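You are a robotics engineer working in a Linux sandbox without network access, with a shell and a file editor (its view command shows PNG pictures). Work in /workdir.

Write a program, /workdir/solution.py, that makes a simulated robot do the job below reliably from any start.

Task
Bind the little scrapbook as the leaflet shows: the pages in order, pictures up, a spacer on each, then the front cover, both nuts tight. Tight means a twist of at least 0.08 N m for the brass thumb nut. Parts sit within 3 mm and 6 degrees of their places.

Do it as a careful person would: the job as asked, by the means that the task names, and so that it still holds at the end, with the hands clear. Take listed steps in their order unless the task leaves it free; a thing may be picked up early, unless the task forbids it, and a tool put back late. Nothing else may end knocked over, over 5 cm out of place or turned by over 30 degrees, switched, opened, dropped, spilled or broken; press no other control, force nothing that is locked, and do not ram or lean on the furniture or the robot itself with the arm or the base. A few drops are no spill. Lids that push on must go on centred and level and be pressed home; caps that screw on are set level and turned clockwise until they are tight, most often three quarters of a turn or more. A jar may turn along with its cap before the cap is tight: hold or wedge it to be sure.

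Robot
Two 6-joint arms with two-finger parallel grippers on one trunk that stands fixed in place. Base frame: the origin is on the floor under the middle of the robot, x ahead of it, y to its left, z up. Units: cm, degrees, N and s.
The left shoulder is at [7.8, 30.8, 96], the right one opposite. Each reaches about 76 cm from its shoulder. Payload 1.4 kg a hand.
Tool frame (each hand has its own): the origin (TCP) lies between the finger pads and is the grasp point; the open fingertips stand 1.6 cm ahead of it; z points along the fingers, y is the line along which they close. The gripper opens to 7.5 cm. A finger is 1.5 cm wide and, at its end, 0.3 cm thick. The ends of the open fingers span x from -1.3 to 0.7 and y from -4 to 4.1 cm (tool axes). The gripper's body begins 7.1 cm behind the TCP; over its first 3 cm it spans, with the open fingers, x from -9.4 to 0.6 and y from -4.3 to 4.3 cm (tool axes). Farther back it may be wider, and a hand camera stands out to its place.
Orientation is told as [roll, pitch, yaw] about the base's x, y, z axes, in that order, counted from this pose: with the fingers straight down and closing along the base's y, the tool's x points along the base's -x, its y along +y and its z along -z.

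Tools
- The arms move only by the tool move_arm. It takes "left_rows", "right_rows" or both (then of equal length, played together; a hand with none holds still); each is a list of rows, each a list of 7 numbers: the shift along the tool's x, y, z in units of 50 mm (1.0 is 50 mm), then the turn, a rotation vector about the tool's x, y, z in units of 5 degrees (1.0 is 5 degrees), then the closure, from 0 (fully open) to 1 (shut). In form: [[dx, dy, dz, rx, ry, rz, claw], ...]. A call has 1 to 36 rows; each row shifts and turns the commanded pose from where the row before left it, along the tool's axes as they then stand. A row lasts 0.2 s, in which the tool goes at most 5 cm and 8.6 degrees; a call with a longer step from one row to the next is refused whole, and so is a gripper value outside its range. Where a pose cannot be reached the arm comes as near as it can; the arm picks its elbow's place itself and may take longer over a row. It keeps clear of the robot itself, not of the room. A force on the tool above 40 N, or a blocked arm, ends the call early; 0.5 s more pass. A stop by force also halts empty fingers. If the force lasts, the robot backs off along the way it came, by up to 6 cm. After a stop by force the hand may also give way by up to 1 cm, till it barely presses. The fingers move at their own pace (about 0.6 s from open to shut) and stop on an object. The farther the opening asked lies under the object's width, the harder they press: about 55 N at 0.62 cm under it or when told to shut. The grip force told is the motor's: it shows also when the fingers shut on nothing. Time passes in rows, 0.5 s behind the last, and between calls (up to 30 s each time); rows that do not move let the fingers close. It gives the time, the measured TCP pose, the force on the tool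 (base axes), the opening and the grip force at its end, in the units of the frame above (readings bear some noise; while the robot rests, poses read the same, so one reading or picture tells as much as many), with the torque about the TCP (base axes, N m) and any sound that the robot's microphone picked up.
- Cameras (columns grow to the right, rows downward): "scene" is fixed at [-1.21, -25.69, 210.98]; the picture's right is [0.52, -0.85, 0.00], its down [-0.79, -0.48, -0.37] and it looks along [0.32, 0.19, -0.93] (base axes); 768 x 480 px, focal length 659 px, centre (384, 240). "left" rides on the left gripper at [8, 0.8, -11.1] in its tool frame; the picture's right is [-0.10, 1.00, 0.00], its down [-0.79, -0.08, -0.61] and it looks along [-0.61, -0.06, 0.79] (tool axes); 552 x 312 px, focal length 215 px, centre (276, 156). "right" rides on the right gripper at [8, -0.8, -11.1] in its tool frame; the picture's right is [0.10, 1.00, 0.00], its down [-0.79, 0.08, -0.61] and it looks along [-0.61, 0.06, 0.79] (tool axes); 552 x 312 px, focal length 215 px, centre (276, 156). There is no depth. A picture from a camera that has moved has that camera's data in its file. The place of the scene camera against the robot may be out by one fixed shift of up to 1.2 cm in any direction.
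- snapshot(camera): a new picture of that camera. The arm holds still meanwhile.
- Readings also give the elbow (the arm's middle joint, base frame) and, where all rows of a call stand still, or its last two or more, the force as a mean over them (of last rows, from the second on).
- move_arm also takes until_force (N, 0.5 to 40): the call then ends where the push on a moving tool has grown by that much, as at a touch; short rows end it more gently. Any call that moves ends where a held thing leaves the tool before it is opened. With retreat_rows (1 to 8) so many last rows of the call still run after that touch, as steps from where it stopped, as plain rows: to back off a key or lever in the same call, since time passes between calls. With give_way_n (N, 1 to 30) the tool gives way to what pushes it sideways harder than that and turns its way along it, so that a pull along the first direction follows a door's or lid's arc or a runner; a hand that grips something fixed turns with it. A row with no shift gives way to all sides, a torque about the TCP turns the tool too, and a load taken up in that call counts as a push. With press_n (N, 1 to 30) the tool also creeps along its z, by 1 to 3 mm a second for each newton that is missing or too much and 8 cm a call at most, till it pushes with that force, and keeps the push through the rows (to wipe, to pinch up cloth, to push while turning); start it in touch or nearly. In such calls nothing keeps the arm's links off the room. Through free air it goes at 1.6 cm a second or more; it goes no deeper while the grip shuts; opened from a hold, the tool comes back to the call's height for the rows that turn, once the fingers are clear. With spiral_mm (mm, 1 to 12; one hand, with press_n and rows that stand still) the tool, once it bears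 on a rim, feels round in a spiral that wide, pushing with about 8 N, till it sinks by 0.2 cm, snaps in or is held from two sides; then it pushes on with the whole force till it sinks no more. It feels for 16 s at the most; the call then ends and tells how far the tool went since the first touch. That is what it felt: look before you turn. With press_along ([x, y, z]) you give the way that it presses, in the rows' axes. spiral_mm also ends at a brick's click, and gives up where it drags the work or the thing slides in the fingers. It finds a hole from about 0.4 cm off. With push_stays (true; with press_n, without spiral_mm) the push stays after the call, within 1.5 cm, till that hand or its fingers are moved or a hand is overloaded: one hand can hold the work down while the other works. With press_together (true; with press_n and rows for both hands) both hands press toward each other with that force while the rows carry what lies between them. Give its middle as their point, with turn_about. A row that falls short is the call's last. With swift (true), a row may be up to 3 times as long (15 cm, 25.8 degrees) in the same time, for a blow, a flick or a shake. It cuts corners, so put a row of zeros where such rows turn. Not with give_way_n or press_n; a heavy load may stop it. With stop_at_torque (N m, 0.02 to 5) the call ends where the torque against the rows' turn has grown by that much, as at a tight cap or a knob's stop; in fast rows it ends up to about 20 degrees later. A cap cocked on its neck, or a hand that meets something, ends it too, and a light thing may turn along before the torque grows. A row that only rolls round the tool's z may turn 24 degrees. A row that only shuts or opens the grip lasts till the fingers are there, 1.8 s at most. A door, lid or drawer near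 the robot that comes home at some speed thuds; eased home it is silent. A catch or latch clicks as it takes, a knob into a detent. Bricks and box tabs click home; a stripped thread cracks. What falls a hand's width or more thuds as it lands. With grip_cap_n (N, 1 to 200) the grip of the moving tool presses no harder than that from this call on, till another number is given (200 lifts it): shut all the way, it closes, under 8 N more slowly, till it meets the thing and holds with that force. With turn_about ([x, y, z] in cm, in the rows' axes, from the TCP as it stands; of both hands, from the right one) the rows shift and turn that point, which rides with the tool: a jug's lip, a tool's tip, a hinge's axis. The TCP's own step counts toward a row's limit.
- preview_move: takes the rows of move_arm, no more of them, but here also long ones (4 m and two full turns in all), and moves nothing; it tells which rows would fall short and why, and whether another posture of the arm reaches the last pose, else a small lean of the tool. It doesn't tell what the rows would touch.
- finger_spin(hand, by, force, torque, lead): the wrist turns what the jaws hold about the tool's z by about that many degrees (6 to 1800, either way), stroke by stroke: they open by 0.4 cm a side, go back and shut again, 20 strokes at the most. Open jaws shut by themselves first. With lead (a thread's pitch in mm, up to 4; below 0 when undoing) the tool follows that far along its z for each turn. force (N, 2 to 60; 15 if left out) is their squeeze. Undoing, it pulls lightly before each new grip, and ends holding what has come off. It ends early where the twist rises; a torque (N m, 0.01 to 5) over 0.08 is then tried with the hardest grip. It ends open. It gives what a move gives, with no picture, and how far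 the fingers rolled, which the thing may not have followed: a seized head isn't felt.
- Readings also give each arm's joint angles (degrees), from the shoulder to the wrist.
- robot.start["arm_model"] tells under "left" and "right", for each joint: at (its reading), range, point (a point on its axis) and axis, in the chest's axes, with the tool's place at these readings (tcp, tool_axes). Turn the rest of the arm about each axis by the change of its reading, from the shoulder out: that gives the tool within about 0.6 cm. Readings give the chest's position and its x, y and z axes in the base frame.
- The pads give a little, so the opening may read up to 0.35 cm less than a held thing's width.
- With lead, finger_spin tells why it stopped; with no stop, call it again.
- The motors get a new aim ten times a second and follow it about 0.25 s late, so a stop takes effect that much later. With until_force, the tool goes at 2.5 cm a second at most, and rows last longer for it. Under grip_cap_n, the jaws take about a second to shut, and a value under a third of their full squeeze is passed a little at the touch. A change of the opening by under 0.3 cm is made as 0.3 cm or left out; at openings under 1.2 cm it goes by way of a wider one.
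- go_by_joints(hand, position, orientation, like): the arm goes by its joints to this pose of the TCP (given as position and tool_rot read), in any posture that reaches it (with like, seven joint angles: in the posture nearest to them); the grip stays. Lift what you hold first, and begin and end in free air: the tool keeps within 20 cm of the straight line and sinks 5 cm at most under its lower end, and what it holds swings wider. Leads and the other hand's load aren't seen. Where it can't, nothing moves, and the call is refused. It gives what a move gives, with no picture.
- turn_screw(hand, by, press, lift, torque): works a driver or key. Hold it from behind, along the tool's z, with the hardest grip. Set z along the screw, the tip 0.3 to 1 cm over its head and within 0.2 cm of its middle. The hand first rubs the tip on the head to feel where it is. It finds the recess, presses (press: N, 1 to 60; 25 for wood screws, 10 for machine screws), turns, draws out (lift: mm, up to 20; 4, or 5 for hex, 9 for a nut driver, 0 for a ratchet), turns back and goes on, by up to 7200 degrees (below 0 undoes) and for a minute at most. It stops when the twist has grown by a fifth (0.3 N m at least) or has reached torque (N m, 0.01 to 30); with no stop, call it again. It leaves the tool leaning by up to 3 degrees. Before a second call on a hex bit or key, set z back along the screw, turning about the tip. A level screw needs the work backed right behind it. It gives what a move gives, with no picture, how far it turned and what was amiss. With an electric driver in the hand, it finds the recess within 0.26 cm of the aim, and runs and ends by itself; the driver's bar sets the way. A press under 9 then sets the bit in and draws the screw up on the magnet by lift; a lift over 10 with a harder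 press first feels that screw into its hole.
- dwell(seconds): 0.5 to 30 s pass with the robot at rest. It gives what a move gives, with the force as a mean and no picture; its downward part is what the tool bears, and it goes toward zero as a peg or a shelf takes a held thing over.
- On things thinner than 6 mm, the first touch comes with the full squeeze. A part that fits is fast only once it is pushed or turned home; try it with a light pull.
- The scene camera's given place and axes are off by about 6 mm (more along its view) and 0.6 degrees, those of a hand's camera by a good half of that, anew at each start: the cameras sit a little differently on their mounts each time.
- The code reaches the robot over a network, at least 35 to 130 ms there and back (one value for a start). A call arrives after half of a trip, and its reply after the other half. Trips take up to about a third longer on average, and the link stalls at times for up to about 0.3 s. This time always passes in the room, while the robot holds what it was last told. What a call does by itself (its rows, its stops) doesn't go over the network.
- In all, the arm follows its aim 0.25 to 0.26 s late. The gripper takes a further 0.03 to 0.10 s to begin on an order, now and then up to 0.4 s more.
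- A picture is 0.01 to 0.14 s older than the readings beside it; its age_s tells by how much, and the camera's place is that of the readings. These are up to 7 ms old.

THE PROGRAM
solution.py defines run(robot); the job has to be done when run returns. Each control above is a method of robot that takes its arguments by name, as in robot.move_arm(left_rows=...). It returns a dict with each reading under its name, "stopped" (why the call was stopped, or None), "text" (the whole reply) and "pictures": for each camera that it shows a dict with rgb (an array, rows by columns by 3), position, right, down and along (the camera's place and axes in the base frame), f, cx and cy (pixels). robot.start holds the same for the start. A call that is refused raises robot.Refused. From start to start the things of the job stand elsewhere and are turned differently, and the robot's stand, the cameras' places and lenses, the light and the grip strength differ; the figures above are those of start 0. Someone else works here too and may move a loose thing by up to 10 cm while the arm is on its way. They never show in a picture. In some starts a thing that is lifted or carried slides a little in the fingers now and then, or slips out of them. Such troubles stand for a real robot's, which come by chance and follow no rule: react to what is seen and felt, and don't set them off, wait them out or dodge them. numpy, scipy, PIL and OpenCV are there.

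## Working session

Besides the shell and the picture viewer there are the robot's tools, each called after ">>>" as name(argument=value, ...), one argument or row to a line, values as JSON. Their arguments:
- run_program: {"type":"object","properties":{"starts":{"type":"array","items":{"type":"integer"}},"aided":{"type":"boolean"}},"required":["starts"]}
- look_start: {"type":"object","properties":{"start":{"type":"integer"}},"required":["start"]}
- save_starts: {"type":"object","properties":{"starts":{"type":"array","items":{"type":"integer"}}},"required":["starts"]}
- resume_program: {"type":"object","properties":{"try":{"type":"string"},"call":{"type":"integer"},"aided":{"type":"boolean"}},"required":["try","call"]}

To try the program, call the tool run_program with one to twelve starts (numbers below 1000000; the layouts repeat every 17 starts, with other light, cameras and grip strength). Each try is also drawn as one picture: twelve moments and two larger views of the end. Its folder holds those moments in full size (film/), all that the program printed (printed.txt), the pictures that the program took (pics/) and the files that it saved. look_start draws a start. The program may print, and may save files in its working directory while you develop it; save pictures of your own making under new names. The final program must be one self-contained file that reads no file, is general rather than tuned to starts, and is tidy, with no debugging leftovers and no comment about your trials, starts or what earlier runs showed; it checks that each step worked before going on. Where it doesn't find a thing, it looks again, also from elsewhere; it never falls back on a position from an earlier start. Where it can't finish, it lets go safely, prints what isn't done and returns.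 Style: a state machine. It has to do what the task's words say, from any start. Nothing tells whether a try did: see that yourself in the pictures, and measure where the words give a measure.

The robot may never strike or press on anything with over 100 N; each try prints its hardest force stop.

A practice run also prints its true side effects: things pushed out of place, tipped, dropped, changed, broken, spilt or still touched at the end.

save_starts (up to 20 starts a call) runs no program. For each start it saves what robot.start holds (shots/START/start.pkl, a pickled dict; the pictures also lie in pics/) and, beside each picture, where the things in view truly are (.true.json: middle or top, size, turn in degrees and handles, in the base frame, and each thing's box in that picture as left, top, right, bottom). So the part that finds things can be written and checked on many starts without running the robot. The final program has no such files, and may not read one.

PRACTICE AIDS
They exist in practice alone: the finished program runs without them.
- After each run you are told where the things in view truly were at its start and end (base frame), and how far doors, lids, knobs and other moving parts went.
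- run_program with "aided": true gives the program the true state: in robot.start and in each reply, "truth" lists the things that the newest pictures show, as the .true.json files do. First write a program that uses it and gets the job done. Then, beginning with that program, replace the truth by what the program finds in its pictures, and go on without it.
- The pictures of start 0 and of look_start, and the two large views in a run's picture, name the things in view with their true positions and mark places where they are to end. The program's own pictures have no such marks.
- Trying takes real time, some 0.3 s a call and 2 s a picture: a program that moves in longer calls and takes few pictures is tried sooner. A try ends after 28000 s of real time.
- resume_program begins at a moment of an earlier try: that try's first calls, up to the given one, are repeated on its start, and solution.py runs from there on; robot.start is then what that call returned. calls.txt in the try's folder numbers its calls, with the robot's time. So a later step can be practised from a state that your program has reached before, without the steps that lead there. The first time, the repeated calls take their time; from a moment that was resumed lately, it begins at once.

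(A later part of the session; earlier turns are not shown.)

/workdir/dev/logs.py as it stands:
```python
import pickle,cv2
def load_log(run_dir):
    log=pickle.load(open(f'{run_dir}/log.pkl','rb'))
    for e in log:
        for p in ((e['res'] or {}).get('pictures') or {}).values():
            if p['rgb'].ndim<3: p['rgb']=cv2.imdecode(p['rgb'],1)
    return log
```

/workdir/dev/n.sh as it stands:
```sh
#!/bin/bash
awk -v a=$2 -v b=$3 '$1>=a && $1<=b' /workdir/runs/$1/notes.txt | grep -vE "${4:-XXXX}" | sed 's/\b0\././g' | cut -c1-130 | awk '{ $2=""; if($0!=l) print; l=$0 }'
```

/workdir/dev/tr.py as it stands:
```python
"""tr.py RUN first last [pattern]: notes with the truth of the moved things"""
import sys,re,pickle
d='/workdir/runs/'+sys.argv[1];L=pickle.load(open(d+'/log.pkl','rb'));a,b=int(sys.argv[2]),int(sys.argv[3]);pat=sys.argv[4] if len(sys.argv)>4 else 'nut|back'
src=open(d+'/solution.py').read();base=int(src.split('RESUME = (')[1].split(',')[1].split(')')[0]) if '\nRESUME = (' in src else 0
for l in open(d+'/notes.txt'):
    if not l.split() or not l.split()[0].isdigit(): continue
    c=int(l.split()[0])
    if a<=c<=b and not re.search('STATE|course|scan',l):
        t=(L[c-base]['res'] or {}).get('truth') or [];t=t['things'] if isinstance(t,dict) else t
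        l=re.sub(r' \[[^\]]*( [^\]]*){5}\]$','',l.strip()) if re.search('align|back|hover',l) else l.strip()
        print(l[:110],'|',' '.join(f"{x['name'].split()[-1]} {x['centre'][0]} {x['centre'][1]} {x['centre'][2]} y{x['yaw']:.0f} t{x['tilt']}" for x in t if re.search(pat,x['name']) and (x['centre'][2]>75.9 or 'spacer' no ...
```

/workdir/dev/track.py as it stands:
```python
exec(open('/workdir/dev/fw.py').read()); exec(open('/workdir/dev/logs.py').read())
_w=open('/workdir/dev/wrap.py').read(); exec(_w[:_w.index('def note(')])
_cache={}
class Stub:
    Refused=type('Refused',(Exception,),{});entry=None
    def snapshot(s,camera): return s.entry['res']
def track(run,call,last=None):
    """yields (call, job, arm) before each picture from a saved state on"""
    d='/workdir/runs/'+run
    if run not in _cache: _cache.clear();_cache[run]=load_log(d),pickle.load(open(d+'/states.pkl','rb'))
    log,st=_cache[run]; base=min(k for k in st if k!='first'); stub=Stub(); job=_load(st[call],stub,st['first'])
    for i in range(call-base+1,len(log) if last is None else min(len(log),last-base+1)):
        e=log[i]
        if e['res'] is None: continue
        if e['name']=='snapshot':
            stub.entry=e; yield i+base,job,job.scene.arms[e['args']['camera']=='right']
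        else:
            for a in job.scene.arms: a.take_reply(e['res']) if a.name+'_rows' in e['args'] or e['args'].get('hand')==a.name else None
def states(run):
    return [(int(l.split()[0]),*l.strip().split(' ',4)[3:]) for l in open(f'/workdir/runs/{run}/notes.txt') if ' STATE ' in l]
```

```bash
cd /workdir && dev/n.sh 029_start200023 205 262 | cut -c1-110
```

```text
205  hover [.15 -.15 .16] .82
207  hover [.07 .01 .06] .86
209  down [.12 -.02 .04] .90
211  shut 5.56 11.00 [-8.15 -34.69 .02 -.04 -.01 .09] .75
211  holes [-8.48 -34.62 -.06] .00 .75 .70
213  FOLLOWED spacer .59 .79 [-.41 .00 -.40 -.02 .34 .02]
213  lifted 5.56 [-.15 -.08 -.74 -19.69 1.65 .52] .79
213  STATE carry spacer
213  course .06 [.00 .00 .00 -.00 1.57 179.99] None
217  FOLLOWED spacer .14 .74 [-.11 .02 .06 .00 .07 -.02]
217  course 1.00 [.00 .00 .00 -.00 6.28 179.89] None
217  STATE thread spacer
219  FOLLOWED spacer .42 .67 [-.02 -.01 -.05 .01 .03 .00]
219  holes [.27 -.11 4.19] .05 .67 1.60
221  FOLLOWED spacer .48 .62 [.05 -.00 .10 .01 -.02 -.01]
221  holes [.24 -.06 4.06] .05 .62 2.30
223  FOLLOWED spacer .37 .63 [.46 -.02 -.07 .01 -.12 .02]
223  holes [.21 -.40 3.71] .01 .63 3.30
225  holes [-.01 -.04 3.86] .02 .72 3.10
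225  push 1.25 [.00 .00 .00]
227  holes [.00 -.00 3.85] .03 .71 4.80
227  push .60 [.00 .00 .00]
229  holes [.01 .01 3.86] .03 .65 7.70
231  holes [.17 -.19 3.80] .01 .72 2.40
233  holes [.12 -.15 3.81] .00 .73 3.10
235  holes [.02 -.18 3.83] .00 .70 3.20
237  holes [.05 .06 3.91] .01 .80 2.50
237  push 1.30 [.00 .00 .00]
239  holes [.06 .08 3.90] .00 .75 5.00
239  push .60 [.00 .00 .00]
241  holes [.05 .22 3.92] .01 .87 7.10
243  holes [.17 .01 3.82] .01 .72 4.80
245  holes [-.01 -.11 3.64] .01 .66 1.40
245  push 1.03 [.00 .00 .00]
247  FOLLOWED spacer .43 .63 [-.05 -.01 .13 -.00 -.13 .00]
247  holes [-.00 -.09 3.39] .03 .63 4.90
249  FOLLOWED spacer .61 .83 [.04 -.04 .23 .00 -.13 -.01]
249  holes [.05 .37 3.54] .03 .83 2.90
249  SETBACK a pose is beyond the right arm
249  STATE recover spacer
253  STATE carry spacer
253  course 3.12 [.00 .00 .09 4.71 -1.57 -179.91] None
256  course 2.88 [.00 .00 .09 4.71 -1.57 -179.91] None
256  STATE thread spacer
258  holes [-.24 -.08 3.54] .15 .88 .30
260  holes [-.01 .07 3.96] .19 .93 -.40
260  push 1.26 [.00 .00 .00]
262  holes [.08 .17 3.40] .21 .85 2.90
262  push .60 [.00 .00 .00]
```

```bash
cd /workdir && python3 dev/tr.py 029_start200032 470 568 nut | cut -c1-170 | awk 'NR%1==0' | head -70
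```

```text
470 793s twist 99.86 1.52 False 0.06 | nut 56.4 -0.2 78.9 y-117 t0 nut 57.1 -40.9 74.9 y-61 t0
473 797s back [-0.12 -0.10 -0.10] [1.80 -0.00 2.92] 0.81 | nut 56.4 -0.2 78.9 y-117 t0 nut 57.1 -40.9 74.9 y-61 t0
474 804s twist 100.15 1.52 False 0.07 | nut 56.4 -0.2 78.8 y143 t0 nut 57.1 -40.9 74.9 y-61 t0
477 808s back [-0.10 0.07 -0.17] [1.80 -0.00 2.90] 0.88 | nut 56.4 -0.2 78.8 y143 t0 nut 57.1 -40.9 74.9 y-61 t0
478 815s twist 99.92 1.50 False 0.02 | nut 56.4 -0.2 78.8 y43 t0 nut 57.1 -40.9 74.9 y-61 t0
482 820s back [0.07 0.00 -0.04] [1.80 -0.00 2.88] 0.94 | nut 56.4 -0.2 78.8 y43 t0 nut 57.1 -40.9 74.9 y-61 t0
483 827s twist 99.27 1.50 False 0.16 | nut 56.4 -0.3 78.8 y-49 t0 nut 57.1 -40.9 74.9 y-61 t0
486 832s back [-0.08 0.02 -0.03] [1.80 -0.00 2.86] 0.97 | nut 56.4 -0.3 78.8 y-49 t0 nut 57.1 -40.9 74.9 y-61 t0
487 834s twist 8.41 1.50 True -0.14 | nut 56.3 -0.3 78.8 y-49 t0 nut 57.1 -40.9 74.9 y-61 t0
491 838s back [0.07 0.00 -0.18] [1.80 -0.00 2.86] 0.94 | nut 56.3 -0.3 78.8 y-49 t0 nut 57.1 -40.9 74.9 y-61 t0
492 841s twist 9.26 1.50 True -0.14 | nut 56.3 -0.3 78.9 y-50 t0 nut 57.1 -40.9 74.9 y-61 t0
496 845s tight 23 | nut 56.3 -0.3 78.8 y-50 t0 nut 57.1 -40.9 74.9 y-61 t0
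496 845s holes [0.00 -0.00 2.88] 0.00 0.94 -1.40 | nut 56.3 -0.3 78.8 y-50 t0 nut 57.1 -40.9 74.9 y-61 t0
496 845s grip right carry [-0.42 -0.25 2.03 -40.84 150.01 9.11] 1.63 4.03 | nut 56.3 -0.3 78.8 y-50 t0 nut 57.1 -40.9 74.9 y-61 t0
499 851s merit 0.98 1.08 | nut 56.3 -0.3 78.8 y-50 t0 nut 57.1 -40.9 74.9 y-61 t0
501 855s hover [-0.00 0.29 0.27] 1.00 | nut 56.3 -0.3 78.8 y-50 t0 nut 57.1 -40.9 74.9 y-61 t0
503 858s hover [-0.16 0.02 -0.17] 0.98 | nut 56.3 -0.3 78.8 y-50 t0 nut 57.1 -40.9 74.9 y-61 t0
505 862s hover [-0.03 -0.17 -0.14] 1.00 | nut 56.3 -0.3 78.8 y-50 t0 nut 57.1 -40.9 74.9 y-61 t0
507 865s hover [-0.04 -0.00 -0.11] 1.00 | nut 56.3 -0.3 78.8 y-50 t0 nut 57.1 -40.9 74.9 y-61 t0
509 867s down [0.20 -0.08 0.13] 0.98 | nut 56.3 -0.3 78.8 y-50 t0 nut 57.1 -40.9 74.9 y-61 t0
511 870s shut 1.50 39.50 [2.66 -40.62 -1.05 0.11 0.30 0.00] 0.83 | nut 56.3 -0.3 78.8 y-50 t0 nut 57.1 -40.9 74.9 y-60 t0
513 872s lifted 1.50 [0.12 0.06 -0.16 0.02 -0.29 0.22] 0.83 | nut 56.3 -0.3 78.8 y-50 t0 nut 56.1 -40.6 75.1 y-60 t3
516 878s SETBACK the nut is not seen in the hand | nut 56.3 -0.3 78.8 y-50 t0 nut 52.9 -0.7 81.9 y-10 t1
517 879s holes [0.25 -0.42 5.99] 0.00 0.22 0.10 | nut 56.3 -0.3 78.8 y-50 t0 nut 52.9 -0.7 81.9 y-10 t1
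520 881s set down 3.54 [-10.51 -5.99 -0.93 0.54 1.49 -90.68] | nut 56.3 -0.3 78.8 y-50 t0 nut 52.9 -0.7 81.9 y-10 t1
531 904s FOUND nut 0.95 [-10.81 -6.01 -0.62 -5.22 8.33 0.81] 9.87 19 | nut 56.3 -0.3 78.8 y-50 t0 nut 44.0 -6.3 74.9 y-150 t0
531 904s FOUND nut 0.98 [-10.75 -5.99 -0.77 -6.57 7.60 1.03] 10.11 19 | nut 56.3 -0.3 78.8 y-50 t0 nut 44.0 -6.3 74.9 y-150 t0
533 908s grip right carry [-0.44 -0.20 2.03 -33.03 151.61 7.40] 1.63 4.03 | nut 56.3 -0.3 78.8 y-50 t0 nut 44.0 -6.3 74.9 y-150 t0
536 912s merit 1.00 1.10 | nut 56.3 -0.3 78.8 y-50 t0 nut 44.0 -6.3 74.9 y-150 t0
538 916s hover [-0.29 -0.19 -0.11] 1.00 | nut 56.3 -0.3 78.8 y-50 t0 nut 44.0 -6.3 74.9 y-150 t0
540 919s hover [-0.05 0.07 -0.01] 1.00 | nut 56.3 -0.3 78.8 y-50 t0 nut 44.0 -6.3 74.9 y-150 t0
542 921s down [-0.02 0.03 -0.07] 1.00 | nut 56.3 -0.3 78.8 y-50 t0 nut 44.0 -6.3 74.9 y-150 t0
544 923s shut 1.50 35.40 [-10.60 -5.96 -1.00 -0.21 0.31 3.84] 1.00 | nut 56.3 -0.3 78.8 y-50 t0 nut 43.9 -6.2 74.9 y-150 t0
546 925s lifted 1.50 [-0.16 -0.04 -0.21 0.03 0.17 0.54] 1.00 | nut 56.3 -0.3 78.8 y-50 t0 nut 43.2 -6.7 75.8 y-150 t2
551 933s holes [0.19 -0.21 3.74] 0.00 1.00 1.20 | nut 56.3 -0.3 78.8 y-50 t0 nut 52.8 -0.5 79.6 y-99 t0
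553 936s holes [-0.01 -0.04 4.35] 0.00 0.91 0.60 | nut 56.3 -0.3 78.8 y-50 t0 nut 52.6 -0.3 80.2 y-99 t0
555 939s holes [0.09 0.04 4.32] 0.00 1.00 1.20 | nut 56.3 -0.3 78.8 y-50 t0 nut 52.7 -0.2 80.2 y-99 t0
557 943s holes [-0.13 -0.12 3.69] 0.00 1.00 0.80 | nut 56.3 -0.3 78.8 y-50 t0 nut 52.5 -0.4 79.6 y-99 t0
559 946s holes [0.05 0.10 4.39] 0.00 1.00 0.30 | nut 56.3 -0.3 78.8 y-50 t0 nut 52.7 -0.2 80.3 y-99 t0
561 949s holes [-0.07 -0.03 3.97] 0.00 0.96 1.30 | nut 56.3 -0.3 78.8 y-50 t0 nut 52.6 -0.3 79.9 y-98 t0
561 949s push 1.20 [0.00 0.00 0.00] | nut 56.3 -0.3 78.8 y-50 t0 nut 52.6 -0.3 79.9 y-98 t0
563 951s holes [0.03 0.04 3.36] 0.00 0.96 4.00 | nut 56.3 -0.2 78.8 y-51 t0 nut 52.7 -0.3 79.3 y-98 t0
564 958s twist 99.91 1.50 False 0.05 | nut 56.3 -0.3 78.8 y-51 t0 nut 52.7 -0.2 79.3 y162 t0
565 958s holes [0.02 -0.00 3.34] 0.00 0.78 1.00 | nut 56.3 -0.3 78.8 y-51 t0 nut 52.7 -0.2 79.3 y162 t0
567 961s strokes right (100.0, -30.0) 40.00 [-1.80 0.00 3.37 0.00 0.00 0.00] | nut 56.3 -0.3 78.8 y-51 t0 nut 52.7 -0.2 79.3 y162 t0
```

```bash
cd /workdir && cat dev/ov.py | head -30; cat dev/crops.py | head -20; python3 dev/tr.py 029_start200023 209 262 spacer | cut -c1-200 | head -40
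```

```text
"""ov.py RUN calls [scale] [cols] [box]: overlays with the belief saved at the next STATE note after each picture, or tracked"""
exec(open('/workdir/dev/track.py').read())
run=sys.argv[1];calls=eval(sys.argv[2]);S=int(sys.argv[3]) if len(sys.argv)>3 else 2;cols=int(sys.argv[4]) if len(sys.argv)>4 else 1;box=eval(sys.argv[5]) if len(sys.argv)>5 else None
d='/workdir/runs/'+run;log=load_log(d);st=pickle.load(open(d+'/states.pkl','rb'));keys=sorted(k for k in st if k!='first');base=keys[0];ims=[]
for c in calls:
    e=log[c-base];assert e['name']=='snapshot',(c,e['name'])
    stub=Stub();stub.entry=e;job=_load(st[max(k for k in keys if k<=c)],stub,st['first']);sc=job.scene;arm=sc.arms[e['args']['camera']=='right']
    if c in keys: arm.reply=e['res'] if arm.name+'_width' in e['res'] else arm.reply;view=arm.photograph();view.balance(sc.bodies+sc.covers)
    else:
        for cc,job,arm in track(run,max(k for k in keys if k<=c),c):
            sc=job.scene
            try: view=sc.look(arm,job.part)
            except Setback as s: print(cc,s);view=arm.photograph()
    print(c,{b.name:round(m,2) for b,m in sc.matches.items()},rel(sc.book.local),job.part and rel(sc.in_book(job.part)))
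    im=draw(sc,view,S,box);cv2.putText(im,str(c),(5,20),0,.6,(0,255,255),2);ims.append(im)
sheet(ims,'/workdir/v/a.png',cols)
"""crops.py RUN calls box scale cols [gain]"""
import sys,numpy as np
exec(open('/workdir/dev/logs.py').read())
d='/workdir/runs/'+sys.argv[1];L=load_log(d);base=int(open(d+'/notes.txt').readline().split()[0]) if False else None
src=open(d+'/solution.py').read();base=int(src.split('RESUME = (')[1].split(',')[1].split(')')[0]) if 'RESUME = (' in src else 0
box=eval(sys.argv[3]);S=float(sys.argv[4]);cols=int(sys.argv[5]);g=float(sys.argv[6]) if len(sys.argv)>6 else 1.3;ims=[]
for c in eval(sys.argv[2]):
    if L[c-base]['name']!='snapshot': continue
    im=list(L[c-base]['res']['pictures'].values())[0]['rgb'][box[1]:box[3],box[0]:box[2],::-1]
    im=cv2.resize(np.clip(im*g,0,255).astype('uint8'),None,fx=S,fy=S,interpolation=cv2.INTER_CUBIC);cv2.putText(im,str(c),(5,20),0,.6,(0,255,255),2);ims.append(im)
while len(ims)%cols: ims.append(ims[0]*0)
cv2.imwrite('/workdir/v/a.png',np.vstack([np.hstack(ims[i:i+cols]) for i in range(0,len(ims),cols)]))
209 323s down [0.12 -0.02 0.04] 0.90 | strip 54.5 -0.3 76.1 y-90 t0 strip 54.5 -0.3 76.7 y-91 t0
211 326s shut 5.56 11.00 [-8.15 -34.69 0.02 -0.04 -0.01 0.09] 0.75 | strip 54.5 -0.3 76.1 y-90 t0 strip 54.5 -0.3 76.7 y-91 t0
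211 326s holes [-8.48 -34.62 -0.06] 0.00 0.75 0.70 | strip 54.5 -0.3 76.1 y-90 t0 strip 54.5 -0.3 76.7 y-91 t0
213 328s FOLLOWED spacer 0.59 0.79 [-0.41 0.00 -0.40 -0.02 0.34 0.02] | strip 54.5 -0.3 76.1 y-90 t0 strip 54.5 -0.3 76.7 y-91 t0 strip 45.6 -35.0 76.6 y-90 t2
213 328s lifted 5.56 [-0.15 -0.08 -0.74 -19.69 1.65 0.52] 0.79 | strip 54.5 -0.3 76.1 y-90 t0 strip 54.5 -0.3 76.7 y-91 t0 strip 45.6 -35.0 76.6 y-90 t2
217 340s FOLLOWED spacer 0.14 0.74 [-0.11 0.02 0.06 0.00 0.07 -0.02] | strip 54.5 -0.3 76.1 y-90 t0 strip 54.5 -0.3 76.7 y-91 t0 strip 54.6 -1.4 81.3 y91 t18
219 344s FOLLOWED spacer 0.42 0.67 [-0.02 -0.01 -0.05 0.01 0.03 0.00] | strip 54.5 -0.3 76.1 y-90 t0 strip 54.5 -0.3 76.7 y-91 t0 strip 54.8 -0.5 79.1 y90 t19
219 344s holes [0.27 -0.11 4.19] 0.05 0.67 1.60 | strip 54.5 -0.3 76.1 y-90 t0 strip 54.5 -0.3 76.7 y-91 t0 strip 54.8 -0.5 79.1 y90 t19
221 347s FOLLOWED spacer 0.48 0.62 [0.05 -0.00 0.10 0.01 -0.02 -0.01] | strip 54.5 -0.3 76.1 y-90 t0 strip 54.5 -0.2 76.7 y-91 t0 strip 54.8 -0.5 79.0 y91 t20
221 347s holes [0.24 -0.06 4.06] 0.05 0.62 2.30 | strip 54.5 -0.3 76.1 y-90 t0 strip 54.5 -0.2 76.7 y-91 t0 strip 54.8 -0.5 79.0 y91 t20
223 353s FOLLOWED spacer 0.37 0.63 [0.46 -0.02 -0.07 0.01 -0.12 0.02] | strip 54.5 -0.3 76.1 y-90 t0 strip 54.5 -0.2 76.6 y-91 t0 strip 54.7 -0.5 79.0 y90 t19
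223 353s holes [0.21 -0.40 3.71] 0.01 0.63 3.30 | strip 54.5 -0.3 76.1 y-90 t0 strip 54.5 -0.2 76.6 y-91 t0 strip 54.7 -0.5 79.0 y90 t19
225 358s holes [-0.01 -0.04 3.86] 0.02 0.72 3.10 | strip 54.5 -0.3 76.1 y-90 t0 strip 54.5 -0.2 76.7 y-91 t0 strip 54.5 0.0 79.1 y91 t12
225 358s push 1.25 [0.00 0.00 0.00] | strip 54.5 -0.3 76.1 y-90 t0 strip 54.5 -0.2 76.7 y-91 t0 strip 54.5 0.0 79.1 y91 t12
227 360s holes [0.00 -0.00 3.85] 0.03 0.71 4.80 | strip 54.5 -0.3 76.1 y-90 t0 strip 54.5 -0.2 76.6 y-91 t0 strip 54.5 0.0 79.1 y91 t13
227 360s push 0.60 [0.00 0.00 0.00] | strip 54.5 -0.3 76.1 y-90 t0 strip 54.5 -0.2 76.6 y-91 t0 strip 54.5 0.0 79.1 y91 t13
229 362s holes [0.01 0.01 3.86] 0.03 0.65 7.70 | strip 54.5 -0.2 76.1 y-90 t0 strip 54.5 -0.2 76.6 y-91 t0 strip 54.6 0.0 79.1 y91 t13
231 365s holes [0.17 -0.19 3.80] 0.01 0.72 2.40 | strip 54.5 -0.3 76.1 y-90 t0 strip 54.5 -0.2 76.7 y-91 t0 strip 54.7 -0.3 79.1 y91 t13
233 368s holes [0.12 -0.15 3.81] 0.00 0.73 3.10 | strip 54.5 -0.2 76.1 y-90 t0 strip 54.6 -0.2 76.6 y-91 t0 strip 54.7 -0.2 79.1 y91 t13
235 371s holes [0.02 -0.18 3.83] 0.00 0.70 3.20 | strip 54.5 -0.2 76.1 y-90 t0 strip 54.6 -0.2 76.7 y-91 t0 strip 54.6 -0.2 79.1 y91 t13
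237 375s holes [0.05 0.06 3.91] 0.01 0.80 2.50 | strip 54.5 -0.2 76.1 y-90 t0 strip 54.6 -0.2 76.7 y-91 t0 strip 54.6 0.1 79.2 y92 t13
237 375s push 1.30 [0.00 0.00 0.00] | strip 54.5 -0.2 76.1 y-90 t0 strip 54.6 -0.2 76.7 y-91 t0 strip 54.6 0.1 79.2 y92 t13
239 377s holes [0.06 0.08 3.90] 0.00 0.75 5.00 | strip 54.5 -0.2 76.1 y-90 t0 strip 54.6 -0.2 76.6 y-91 t0 strip 54.7 0.1 79.2 y92 t14
239 377s push 0.60 [0.00 0.00 0.00] | strip 54.5 -0.2 76.1 y-90 t0 strip 54.6 -0.2 76.6 y-91 t0 strip 54.7 0.1 79.2 y92 t14
241 379s holes [0.05 0.22 3.92] 0.01 0.87 7.10 | strip 54.6 -0.2 76.2 y-90 t2 strip 54.6 -0.2 76.7 y-91 t2 strip 54.7 0.2 79.2 y92 t13
243 384s holes [0.17 0.01 3.82] 0.01 0.72 4.80 | strip 54.6 -0.2 76.1 y-90 t0 strip 54.6 -0.2 76.6 y-91 t0 strip 54.8 -0.1 79.1 y92 t12
245 387s holes [-0.01 -0.11 3.64] 0.01 0.66 1.40 | strip 54.6 -0.2 76.1 y-90 t0 strip 54.6 -0.2 76.7 y-91 t0 strip 54.6 -0.3 78.9 y92 t11
245 387s push 1.03 [0.00 0.00 0.00] | strip 54.6 -0.2 76.1 y-90 t0 strip 54.6 -0.2 76.7 y-91 t0 strip 54.6 -0.3 78.9 y92 t11
247 389s FOLLOWED spacer 0.43 0.63 [-0.05 -0.01 0.13 -0.00 -0.13 0.00] | strip 54.6 -0.2 76.1 y-90 t0 strip 54.6 -0.2 76.6 y-91 t0 strip 54.6 -0.3 78.7 y92 t11
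247 389s holes [-0.00 -0.09 3.39] 0.03 0.63 4.90 | strip 54.6 -0.2 76.1 y-90 t0 strip 54.6 -0.2 76.6 y-91 t0 strip 54.6 -0.3 78.7 y92 t11
249 395s FOLLOWED spacer 0.61 0.83 [0.04 -0.04 0.23 0.00 -0.13 -0.01] | strip 54.5 -0.3 76.1 y-90 t0 strip 54.6 -0.2 76.7 y-91 t0 strip 54.6 0.0 79.1 y93 t4
249 395s holes [0.05 0.37 3.54] 0.03 0.83 2.90 | strip 54.5 -0.3 76.1 y-90 t0 strip 54.6 -0.2 76.7 y-91 t0 strip 54.6 0.0 79.1 y93 t4
249 395s SETBACK a pose is beyond the right arm | strip 54.5 -0.3 76.1 y-90 t0 strip 54.6 -0.2 76.7 y-91 t0 strip 54.6 0.0 79.1 y93 t4
258 404s holes [-0.24 -0.08 3.54] 0.15 0.88 0.30 | strip 54.5 -0.3 76.1 y-90 t0 strip 54.6 -0.2 76.7 y-91 t0 strip 54.3 -0.4 79.1 y92 t2
260 408s holes [-0.01 0.07 3.96] 0.19 0.93 -0.40 | strip 54.5 -0.3 76.1 y-90 t0 strip 54.6 -0.2 76.7 y-91 t0 strip 54.5 -0.2 79.5 y92 t3
260 408s push 1.26 [0.00 0.00 0.00] | strip 54.5 -0.3 76.1 y-90 t0 strip 54.6 -0.2 76.7 y-91 t0 strip 54.5 -0.2 79.5 y92 t3
262 409s holes [0.08 0.17 3.40] 0.21 0.85 2.90 | strip 54.6 -0.2 76.1 y-90 t0 strip 54.6 -0.2 76.7 y-91 t0 strip 54.6 -0.1 79.0 y92 t3
262 409s push 0.60 [0.00 0.00 0.00] | strip 54.6 -0.2 76.1 y-90 t0 strip 54.6 -0.2 76.7 y-91 t0 strip 54.6 -0.1 79.0 y92 t3
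```

```bash
cd /workdir && python3 dev/ov.py 029_start200023 "[213,217,219,225,227,237]" 3 3 "(190,90,380,250)" 2>&1 | cut -c1-50,200-400
```

```text
213 {'board': np.float64(0.97), 'rests': np.float6 1.58  19.74   0.15  -1.19]
217 {'board': np.float64(1.0), 'posts': np.float643 -0.07  0.69] [  0.07  -1.02   6.37  -1.02   8.18 179.77]
219 {'board': np.float64(1.0), 'posts': np.float6464(0.67)} [-0.04  0.03  0.01 -0.12 -0.07  0.67] [  0.27  -0.11   4.19  -1.14   8.46 179.16]
225 {'board': np.float64(0.98), 'posts': np.float612 -0.07  0.61] [ -0.01  -0.04   3.86  -0.38   7.05 179.65]
227 {'board': np.float64(1.0), 'posts': np.float64-0.07  0.6 ] [ -0.    -0.04   3.86  -0.42   7.   179.58]
237 {'board': np.float64(1.0), 'posts': np.float64 -0.08  0.65] [  0.04   0.03   3.89  -0.2    4.27 179.67]
```

View /workdir/v/a.png

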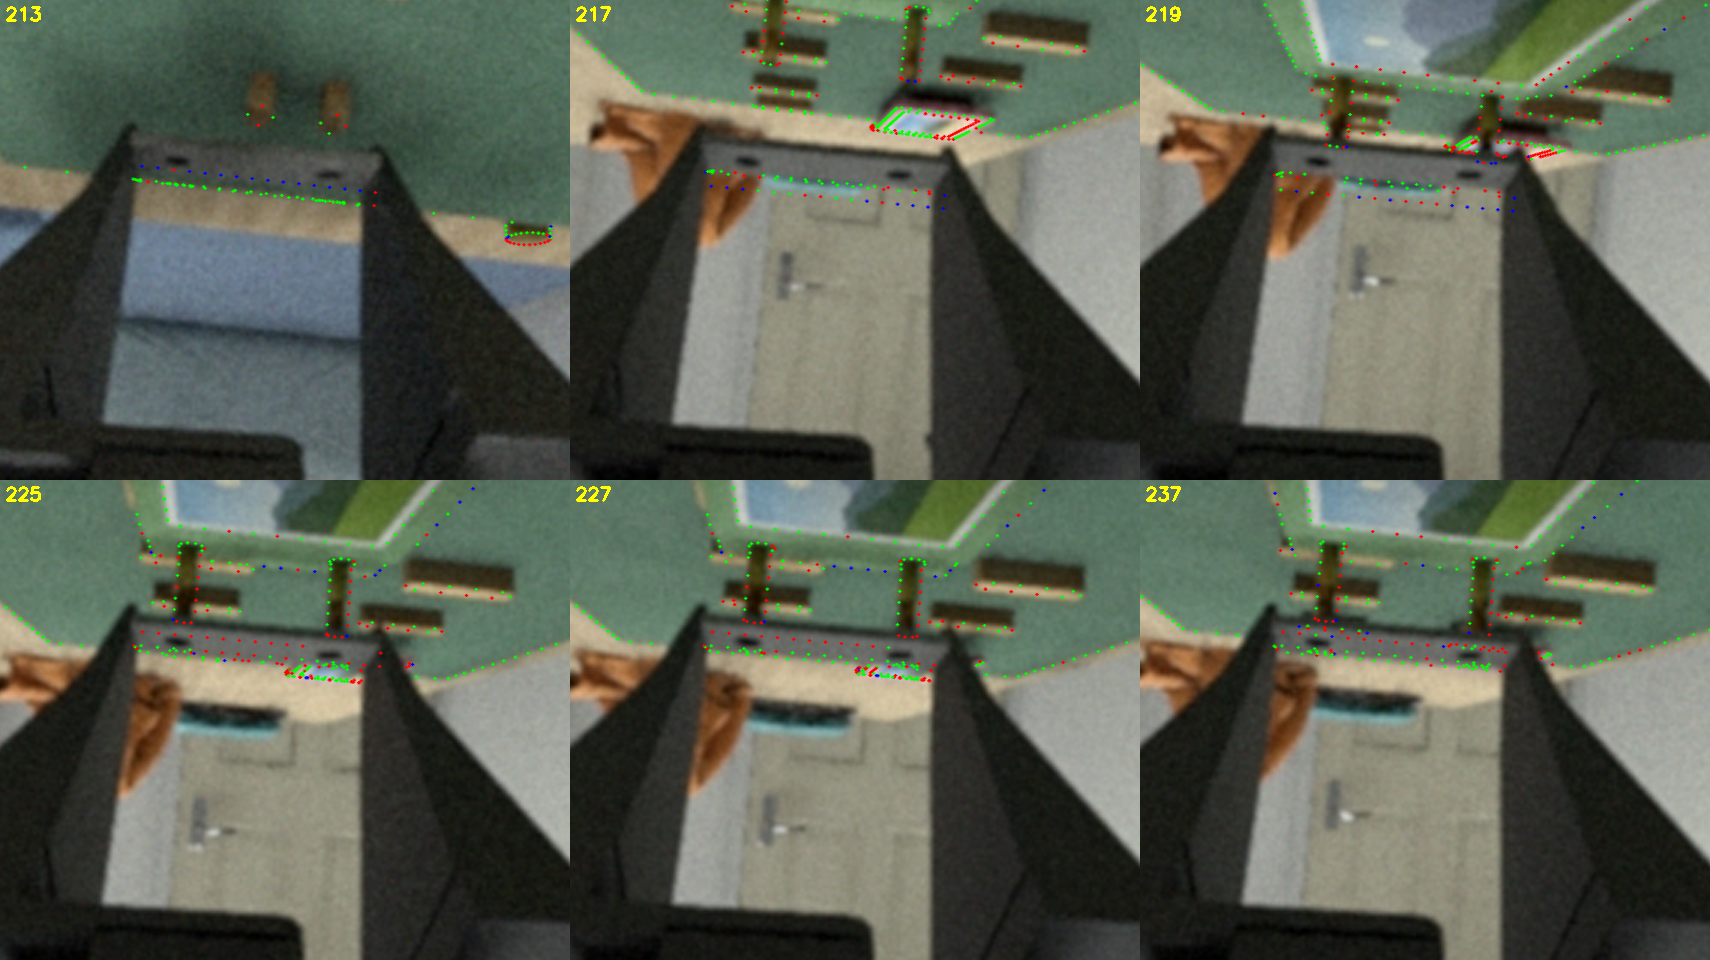

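```bash
cd /workdir && cat src/d_vision.py; cat dev/track.py
```

```text
# ---------------------------------------------------------------- pictures

def told_pose(picture):
    axes = np.c_[picture['right'], picture['down'], picture['along']]
    return pose(Rotation.from_matrix(axes).as_matrix(), picture['position'])


class View:
    """A picture, the frame of its camera, and the gain that takes the models' colours to its own."""

    def __init__(self, picture, camera):
        self.rgb, self.camera, self.gain = picture['rgb'].astype(np.float32), camera, np.ones(3)
        self.focus, self.centre = picture['f'], np.array([picture['cx'], picture['cy']]) - 0.5
        self.size = np.array(self.rgb.shape[1::-1])
        self.follow()

    def follow(self):
        self.pose = self.camera.pose
        self.eye = self.pose[:3, 3]

    def grid(self, step):
        return np.stack(np.meshgrid(*(np.arange(step // 2, size, step) for size in self.size)), -1).reshape(-1, 2)

    def rays(self, pixels):
        return np.c_[(pixels - self.centre) / self.focus, np.ones(len(pixels))] @ self.pose[:3, :3].T

    def project(self, points, camera=None):
        seen = apply(inv(self.pose if camera is None else camera), points)
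        return self.centre + self.focus * seen[..., :2] / np.maximum(seen[..., 2:], 1e-3), seen[..., 2]

    def inside(self, pixels):
        return ((pixels > 4) & (pixels < self.size - 5)).all(-1)

    def sample(self, pixels):
        pixels = pixels.astype(np.float32)
        return cv2.remap(self.rgb, pixels[..., 0], pixels[..., 1], cv2.INTER_CUBIC, borderMode=cv2.BORDER_REPLICATE)

    def cast(self, bodies, pixels):
        """What the models show at the pixels: depth, colour and the index of the body."""
        rays = self.rays(pixels.reshape(-1, 2))
        depth, colour, owner = np.full(len(rays), np.inf), np.full(rays.shape, np.nan), np.full(len(rays), -1)
        for index, body in enumerate(bodies):
            into = inv(body.pose)
            origin, local = apply(into, self.eye), rays @ into[:3, :3].T
            near, far, _ = body.shape.bounds.span(origin, local)
            close = np.flatnonzero((near < far) & (far > 0))
            for solid in body.shape.solids if len(close) else ():
                hit, reach, paint = solid.cast(origin, local[close])
                front = reach < depth[close[hit]]
                hit = close[hit[front]]
                depth[hit], colour[hit], owner[hit] = reach[front], paint[front], index
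        return depth, colour, owner

    def balance(self, bodies):
        """Sets the gain from where the models expect the board, or else from all known colours."""
        pixels = self.grid(8)
        expected, seen = self.cast(bodies, pixels)[1], self.rgb[pixels[:, 1], pixels[:, 0]]
        board = (expected == COLOURS['board']).all(1)
        use = board if board.sum() > 60 else np.isfinite(expected).all(1)
        if use.any():
            self.gain = np.median(seen[use] / expected[use], axis=0)

    def rates(self, points, normals, about):
        """How the points move along their normals, in pixels, as their body is nudged about a point."""
        seen = apply(inv(self.pose), points)
        shift = np.c_[normals, -(normals * seen[:, :2]).sum(1) / seen[:, 2]] @ self.pose[:3, :3].T
        shift *= self.focus / seen[:, 2:]
        return np.c_[shift, np.cross(points - about, shift)]


class Edges:
    """Edge points of one body, and the pixels at which a picture shows them."""

    def __init__(self, body, local, normals, found, trust):
        self.body, self.local, self.normals, self.found, self.trust = body, local, normals, found, trust

    def misses(self, view):
        return ((self.found - view.project(apply(self.body.pose, self.local))[0]) * self.normals).sum(1)

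    def match(self, view):
        """The share of the edge points that the picture shows where the model has them."""
        return np.mean((self.trust > 0.25) & (np.abs(self.misses(view)) < 1.0))

    def equations(self, view, tolerance):
        """Robust normal equations for the belief's numbers, damped by what a model can be trusted to."""
        place = self.body.pose
        misses, rates = self.misses(view), view.rates(apply(place, self.local), self.normals, place[:3, 3])
        weighted = rates.T * (self.trust / (1 + (misses / tolerance) ** 2) ** 2 / max(0.5, tolerance / 2) ** 2)
        nearer = np.r_[self.body.shape.size_doubt * (view.eye - self.body.middle), 0, 0, 0]
        damping = np.linalg.inv(np.eye(6) + weighted @ rates @ (np.diag(spread(0.015, 0.1) ** 2) + np.outer(nearer, nearer)))
        motion = self.body.frame.motion(place[:3, 3]) - view.camera.motion(place[:3, 3])
        return motion.T @ damping @ weighted @ rates @ motion, motion.T @ damping @ weighted @ misses


def visible_edges(view, bodies, wanted):
    """The edge points of the wanted bodies that nothing hides: body index, place on it, pixel, normal, depth."""
    groups = []
    for body in wanted:
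        place = body.pose
        edges = body.shape.edges(apply(inv(place), view.eye))
        pixels, depth = view.project(apply(place, edges[:, :3]))
        along = unit(view.project(apply(place, edges[:, :3] + 0.01 * edges[:, 3:]))[0] - pixels)
        groups.append((np.full(len(edges), bodies.index(body)), edges[:, :3], pixels, along @ [[0, 1], [-1, 0]], depth))
    who, local, pixels, normals, depth = map(np.concatenate, zip(*groups))
    shown = (depth > 2) & view.inside(pixels)
    shown[shown] = view.cast(bodies, pixels[shown])[0] > depth[shown] - 0.12
    return who[shown], local[shown], pixels[shown], normals[shown], depth[shown]


ACROSS = np.arange(-3.75, 4, 0.5)
RUNS, EVEN_LIGHT = 5, 0.0006


def expected_runs(view, bodies, covers, who, pixels, normals, distance):
    """The runs of one colour that the models show across each edge point, and how far they can be relied on.

    Three more runs, a red, a green and a blue one, stand for a background whose colour is not known.
    """
    depth, colour, owner = (array.reshape(len(who), len(ACROSS), *array.shape[1:]) for array in
                            view.cast(bodies + covers, pixels[:, None] + ACROSS[:, None] * normals[:, None]))
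    own, middle = owner == who[:, None], len(ACROSS) // 2
    free = np.isnan(colour).any(2) | ((owner >= len(bodies)) & ~own)
    hidden = free & ~own & (depth < distance[:, None] - 0.6)
    colour = np.where(free[..., None], 0, colour * view.gain)
    steps = np.abs(np.diff(colour, axis=1)).sum(2)
    run = np.cumsum(np.pad(steps > 0, ((0, 0), (1, 0))), axis=1)
    breaks = hidden[:, 1:] | hidden[:, :-1] | ((steps > 0) & ~own[:, 1:] & ~own[:, :-1])
    cuts = np.cumsum(np.pad(breaks, ((0, 0), (1, 0))), axis=1)
    run += RUNS // 2 - run[:, [middle]] + 1
    sure = (cuts == cuts[:, [middle]]) & (run >= 0) & (run < RUNS) & ~hidden
    window = np.clip(1 - 3 * gaussian_filter1d(1.0 - sure, 1.5, axis=1), 0, 1)
    usable = (steps[:, middle - 1] > 15 * view.gain.mean()) & (window[:, middle - 1:middle + 1].min(1) > 0.6)
    window *= np.exp(-0.5 * (ACROSS / np.where(free, 1.8, 2.6)) ** 2)
    runs = ((run[:, None] == np.arange(RUNS)[:, None]) & sure[:, None])[..., None] * colour[:, None]
    runs = np.concatenate([runs, 100.0 * (free & sure)[:, None, :, None] * np.eye(3)[:, None]], axis=1)
    return gaussian_filter1d(runs, 1.5, axis=2, mode='nearest'), window, usable & own[:, middle - 1:middle + 1].any(1)


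def measure_edges(view, bodies, covers, wanted, reach):
    """Slides the models' colours along each edge's normal, up to reach pixels, to where they fit best.

    Each run of colour takes its own brightness, as shadows fall unevenly; on brass, brightness is left out.
    """
    who, local, pixels, normals, depth = visible_edges(view, bodies + covers, wanted)
    if not len(who):
        return []
    runs, window, usable = expected_runs(view, bodies, covers, who, pixels, normals, depth)
    if not usable.any():
        return []
    who, local, pixels, normals, runs, window = (array[usable] for array in (who, local, pixels, normals, runs, window))
    shifts = np.arange(-2 * reach, 2 * reach + 1) / 2
    spots = pixels[:, None] + np.arange(ACROSS[0] - reach, ACROSS[-1] + reach + 0.1, 0.5)[:, None] * normals[:, None]
    sideways = (normals @ [[0, 1], [-1, 0]])[:, None]
    seen = gaussian_filter1d(sum(view.sample(spots + k * sideways) for k in (-0.9, 0, 0.9)) / 3, 0.7, axis=1)
    seen = np.lib.stride_tricks.sliding_window_view(seen, len(ACROSS), axis=1).swapaxes(2, 3)
    glare = np.array([body.shape.shiny * unit(body.shape.colour * view.gain) if body.shape.shiny else 0 * Z
                      for body in bodies + covers])[who, None, None]
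    share = (window / window.sum(1, keepdims=True))[:, None, :, None]

    def prepared(profiles):
        profiles = profiles - glare * (profiles * glare).sum(3, keepdims=True)
        level = (profiles * share).sum(2, keepdims=True)
        return ((profiles - 0.75 * level) * np.sqrt(share)).reshape(*profiles.shape[:2], -1), (level ** 2).sum((2, 3))

    (runs, brightness), (seen, level) = prepared(runs), prepared(seen)
    present = (brightness > 1) & (np.arange(RUNS + 3) < RUNS)
    link = np.diff(np.eye(RUNS + 3), axis=0) * (present[:, 1:] & present[:, :-1])[..., None]
    stiffness = EVEN_LIGHT * (np.sqrt(brightness) * present).sum(1)[:, None, None] ** 2 * link.swapaxes(1, 2) @ link
    stiffness += 1e-3 * np.eye(RUNS + 3)
    overlap, power = seen @ runs.swapaxes(1, 2), (seen ** 2).sum(2)
    left = power - ((overlap @ np.linalg.inv(runs @ runs.swapaxes(1, 2) + stiffness)) * overlap).sum(2)
    contrast = np.maximum(power - 0.25 ** 2 * level, 0)
    likeness = (contrast - left) / (contrast + 6 * view.gain.mean() ** 2)
    each, best = np.arange(len(who)), np.clip((likeness - 0.15 * (shifts / reach) ** 2).argmax(1), 1, len(shifts) - 2)
    before, peak, after = (likeness[each, best + k] for k in (-1, 0, 1))
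    shift = shifts[best] + 0.5 * np.clip(0.5 * (before - after) / np.minimum(before - 2 * peak + after, -1e-6), -1, 1)
    found, trust = pixels + shift[:, None] * normals, np.clip((peak - 0.4) / 0.4, 0, 1)
    groups = [(body, who == (bodies + covers).index(body)) for body in wanted]
    return [Edges(body, local[mine], normals[mine], found[mine], trust[mine]) for body, mine in groups if mine.sum() >= 8]


def shows_wrong_face(view, nut):
    """Whether the face that a nut shows belies its pose: only its bottom has a hole."""
    facing = unit(apply(inv(nut.pose), view.eye) - nut.shape.middle)[2]
    rings = np.array([ring((NUT_HEIGHT if facing > 0 else 0.05) * Z, radius, 16)[:, :3] for radius in (0.08, 0.52)])
    inner, outer = view.sample(view.project(apply(nut.pose, rings))[0]).sum(2)
    return abs(facing) > 0.4 and (inner.mean() < 0.6 * np.percentile(outer, 20)) == (facing > 0)


def merit(body, match):
    """How good a fit is. A nut's outline fits several slants, but it seldom lies tipped."""
    slant = min(tilt(body.pose), 180 - tilt(body.pose))
    return match - body.shape.round * (0 if slant < 15 else 0.05 if slant > 75 else 0.25)


def colour_features(rgb):
    logs = np.log(np.maximum(rgb, 0) + 4)
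    return np.stack([logs[..., 0] - logs[..., 1], logs[..., 2] - logs[..., 1], logs.mean(-1)], -1)


def colour_likeness(rgb, shape):
    """From 0 to 1, how much colours are like a shape's own. Brass mirrors its surroundings, so it gets more leeway."""
    unlike = (colour_features(rgb) - colour_features(shape.colour)) / ((0.2, 0.4, 0.7) if shape.round else (0.13, 0.15, 0.4))
    return np.exp(-0.5 * (unlike ** 2).sum(-1))


def colour_pattern(shape, gap, size):
    """Seen from above about its middle: where a shape has its own colour, and a rim where it has not."""
    offsets = (np.arange(size) - size // 2) * gap
    points = shape.middle + np.stack(np.meshgrid(offsets, offsets, [0]), -1).reshape(-1, 3)
    eye, depth, colour = shape.middle + 1000 * Z, np.full(len(points), np.inf), np.zeros(points.shape)
    for solid in shape.solids:
        hit, reach, paint = solid.cast(eye, points - eye)
        front = reach < depth[hit]
        depth[hit[front]], colour[hit[front]] = reach[front], paint[front]
    own = (colour == shape.colour).all(1).reshape(size, size).astype(np.float32)
    near = cv2.dilate(own, cv2.getStructuringElement(cv2.MORPH_ELLIPSE, (2 * round(0.9 / gap) + 1,) * 2))
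    return own, (near - own) * np.isfinite(colour).all(1).reshape(size, size).astype(np.float32)


def colour_guesses(view, shape, plane, zone, hidden, count):
    """Places in a zone of a level plane at which the picture has the shape's colour pattern, best first.

    Each is given as the poses that it may mean: a long shape may lie either way round.
    """
    gap = 0.2 if shape.round else 0.25
    xs, ys = np.arange(*zone[:2], gap), np.arange(*zone[2:], gap)
    pixels, depth = view.project(apply(plane, np.stack(np.meshgrid(xs, ys, [0]), -1)[:, :, 0]))
    free = view.inside(pixels) & (depth > 2) & (depth < 70)
    free[free] = ~hidden(pixels[free], depth[free])
    alike, free = (colour_likeness(view.sample(pixels) / view.gain, shape) * free).astype(np.float32), free.astype(np.float32)
    size = 2 * round((np.linalg.norm((shape.high - shape.low)[:2]) / 2 + 1) / gap) + 1
    pattern, best, angles = colour_pattern(shape, gap, size), np.zeros(free.shape), np.zeros(free.shape)
    for angle in [0] if shape.round else range(0, 360, 10):
        spin, shares = cv2.getRotationMatrix2D((size // 2, size // 2), -angle, 1), []
        for mask in pattern:
            mask = cv2.warpAffine(mask, spin, (size, size)) / mask.sum()
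            total, shown = (cv2.filter2D(image, -1, mask, borderType=cv2.BORDER_CONSTANT) for image in (alike, free))
            shares.append(total / np.maximum(shown, 0.7))
        score = shares[0] - shares[1]
        angles[score > best] = angle
        best = np.maximum(best, score)
    guesses = []
    while len(guesses) < count and best.max() > 0.2:
        row, column = np.unravel_index(best.argmax(), best.shape)
        guesses.append([plane @ pose(turn(Z, angles[row, column] + half), (xs[column], ys[row], 0))
                        @ pose(at=-shape.middle * (1, 1, 0)) for half in ((0, 180) if shape.long else (0,))])
        cv2.circle(best, (int(column), int(row)), round(1.6 / gap), 0, -1)
    return guesses


exec(open('/workdir/dev/fw.py').read()); exec(open('/workdir/dev/logs.py').read())
_w=open('/workdir/dev/wrap.py').read(); exec(_w[:_w.index('def note(')])
_cache={}
class Stub:
    Refused=type('Refused',(Exception,),{});entry=None
    def snapshot(s,camera): return s.entry['res']
def track(run,call,last=None):
    """yields (call, job, arm) before each picture from a saved state on"""
    d='/workdir/runs/'+run
    if run not in _cache: _cache.clear();_cache[run]=load_log(d),pickle.load(open(d+'/states.pkl','rb'))
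    log,st=_cache[run]; base=min(k for k in st if k!='first'); stub=Stub(); job=_load(st[call],stub,st['first'])
    for i in range(call-base+1,len(log) if last is None else min(len(log),last-base+1)):
        e=log[i]
        if e['res'] is None: continue
        if e['name']=='snapshot':
            stub.entry=e; yield i+base,job,job.scene.arms[e['args']['camera']=='right']
        else:
            for a in job.scene.arms: a.take_reply(e['res']) if a.name+'_rows' in e['args'] or e['args'].get('hand')==a.name else None
def states(run):
    return [(int(l.split()[0]),*l.strip().split(' ',4)[3:]) for l in open(f'/workdir/runs/{run}/notes.txt') if ' STATE ' in l]
```

```bash
cd /workdir && grep -h FOLLOWED runs/029*/notes.txt runs/026*/notes.txt | sed 's/\b0\././g' | cut -d' ' -f1,4- | cut -c1-80 | paste - - | head -50
```

```text
12 yellow page .55 1.00 [.01 .01 .07 -.01 -.01 -.01]	129 spacer .34 .84 [.17 -.00 .10 .00 -.13 .00]
131 spacer .62 .88 [-.16 .01 .13 .00 .14 .00]	198 spacer .15 .95 [.06 .02 .18 -.00 .05 -.00]
484 nut .57 .69 [.00 .01 .05 -.00 -.00 .00]	213 spacer .59 .79 [-.41 .00 -.40 -.02 .34 .02]
217 spacer .14 .74 [-.11 .02 .06 .00 .07 -.02]	219 spacer .42 .67 [-.02 -.01 -.05 .01 .03 .00]
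221 spacer .48 .62 [.05 -.00 .10 .01 -.02 -.01]	223 spacer .37 .63 [.46 -.02 -.07 .01 -.12 .02]
247 spacer .43 .63 [-.05 -.01 .13 -.00 -.13 .00]	249 spacer .61 .83 [.04 -.04 .23 .00 -.13 -.01]
314 green page .26 .65 [.00 -.00 .00 -.00 -.00 -.00]	331 pink page .62 .90 [.02 .01 -.19 .01 .14 .00]
403 spacer .55 .91 [-.06 .03 -.16 -.01 .08 -.03]	410 pink page .55 .69 [-.00 .00 -.00 .00 .00 .00]
421 spacer .68 .83 [-.02 -.04 -.02 .02 -.00 .00]	425 spacer .50 .64 [.07 -.04 .03 -.08 -.04 .03]
425 spacer .64 .80 [.00 -.01 .03 -.00 .00 -.00]	443 front cover .59 .95 [-.08 .00 .17 .00 -.07 .00]
711 nut .61 .72 [.16 -.03 -.00 .00 .00 -.00]	13 nut .61 1.00 [-.01 -.16 -.00 -.00 -.00 -.00]
223 pink page .54 .95 [-.02 .06 .62 .03 .01 .00]	229 green page .25 .86 [.00 .00 .00 .00 -.00 -.00]
258 spacer .45 .64 [-.26 -.15 -.19 -.10 -.08 .02]	276 spacer .71 .89 [.00 .07 .04 -.06 -.00 -.01]
287 spacer .30 .70 [-.01 .11 -.45 .02 .01 .01]	395 front cover .53 .84 [-.00 .00 -.00 -.00 .00 -.00]
547 nut .69 .79 [-.07 .08 -.00 .00 .00 .02]	549 nut .69 .79 [.06 -.12 -.00 -.00 -.00 .01]
219 spacer .60 .85 [-.41 .00 -.00 -.00 .00 .02]	291 spacer .66 .81 [-.14 -.03 -.00 -.00 -.00 -.00]
11 spacer .13 1.00 [-.04 .32 .17 .01 .00 .00]	11 spacer .45 1.00 [.00 .02 -.04 .02 .00 -.00]
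11 nut .20 1.00 [-.06 .25 .03 .00 -.00 -.00]	224 spacer .16 .72 [-.57 -.49 -.51 .00 .06 .02]
227 spacer .26 .88 [.41 -.14 -.33 -.05 -.01 .01]	229 spacer .74 .98 [.07 .32 -.33 .01 -.09 -.08]
254 spacer .59 .80 [-.07 -.00 -.09 .01 .06 -.01]	293 spacer .68 1.00 [-.00 -.21 -.00 -.00 -.00 .00]
365 spacer .69 1.00 [-.00 -.20 .00 .00 .00 -.00]	462 nut .64 1.00 [-.00 -.00 -.00 -.00 .00 .00]
607 nut .55 .65 [-.08 -.02 .09 -.01 .00 .01]	610 nut .55 .74 [.08 .14 -.25 -.00 -.00 .00]
626 nut .67 .78 [-.06 -.13 -.08 .03 -.01 -.01]	639 nut .48 .67 [-.15 .15 .31 .00 .02 .03]
642 nut .44 .63 [.20 -.57 .32 -.02 .03 -.01]	654 nut .63 .74 [.00 -.00 -.00 -.00 -.00 .00]
662 nut .57 .74 [-.51 -.07 .91 -.00 .01 -.00]	679 nut .73 .89 [-.05 .05 .09 .02 -.00 .01]
151 spacer .71 .97 [-.24 -.02 .00 -.00 -.00 .00]	179 green page .75 .92 [-.33 -.06 -.00 -.00 -.00 .04]
215 spacer .73 .96 [-.19 .01 .00 -.00 -.00 -.00]	266 pink page .60 .76 [.11 -.01 -.36 .03 .01 -.01]
852 nut .50 .77 [-.12 .05 .27 .00 -.02 .00]	8 nut .52 .75 [-.07 -.07 .07 -.00 -.00 .00]
11 blue page .49 .70 [.30 -.88 -.19 .11 .01 .03]	17 blue page .55 .70 [-.15 .49 -.02 -.08 -.01 -.03]
17 blue page .70 .92 [-.01 .30 -.09 -.03 .00 -.00]	41 back .05 .75 [-.21 .26 .46 -.04 -.20 -.02]
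107 blue page .28 .63 [.07 -.23 -.32 .00 .14 .05]	112 back .54 .66 [-.26 -.17 -.04 -.02 -.08 -.01]
192 back .54 .77 [-.35 .16 -.30 .07 .00 .05]	279 back .24 .66 [-1.14 .64 1.40 .04 .21 .03]
288 back .44 .66 [-.16 -.57 -.06 -.03 -.07 -.02]	292 blue page .42 .73 [.29 -.05 -.87 -.04 .10 .02]
294 blue page .54 .71 [-.02 .02 .01 .05 -.02 -.01]	322 blue page .22 .62 [-.67 .44 -.95 .10 .06 -.04]
328 back .29 .65 [-.18 .12 -.37 -.01 .21 .01]	330 back .54 .70 [-.52 -.06 .08 -.04 -.28 -.02]
336 blue page .63 .85 [.02 .01 -.12 -.01 .03 -.00]	451 blue page .38 .69 [-.01 -.01 .10 .01 -.20 .00]
468 blue page .58 .75 [.15 .12 .11 .00 -.03 -.01]	214 spacer .66 .86 [-.31 .00 -.00 -.00 -.00 .00]
227 spacer .62 .72 [-.11 -.01 .17 .01 -.02 .00]	256 spacer .56 .79 [-.05 -.21 -.06 .00 -.00 .00]
316 spacer .61 .75 [.54 -.03 1.28 -.01 -.07 .00]	
```

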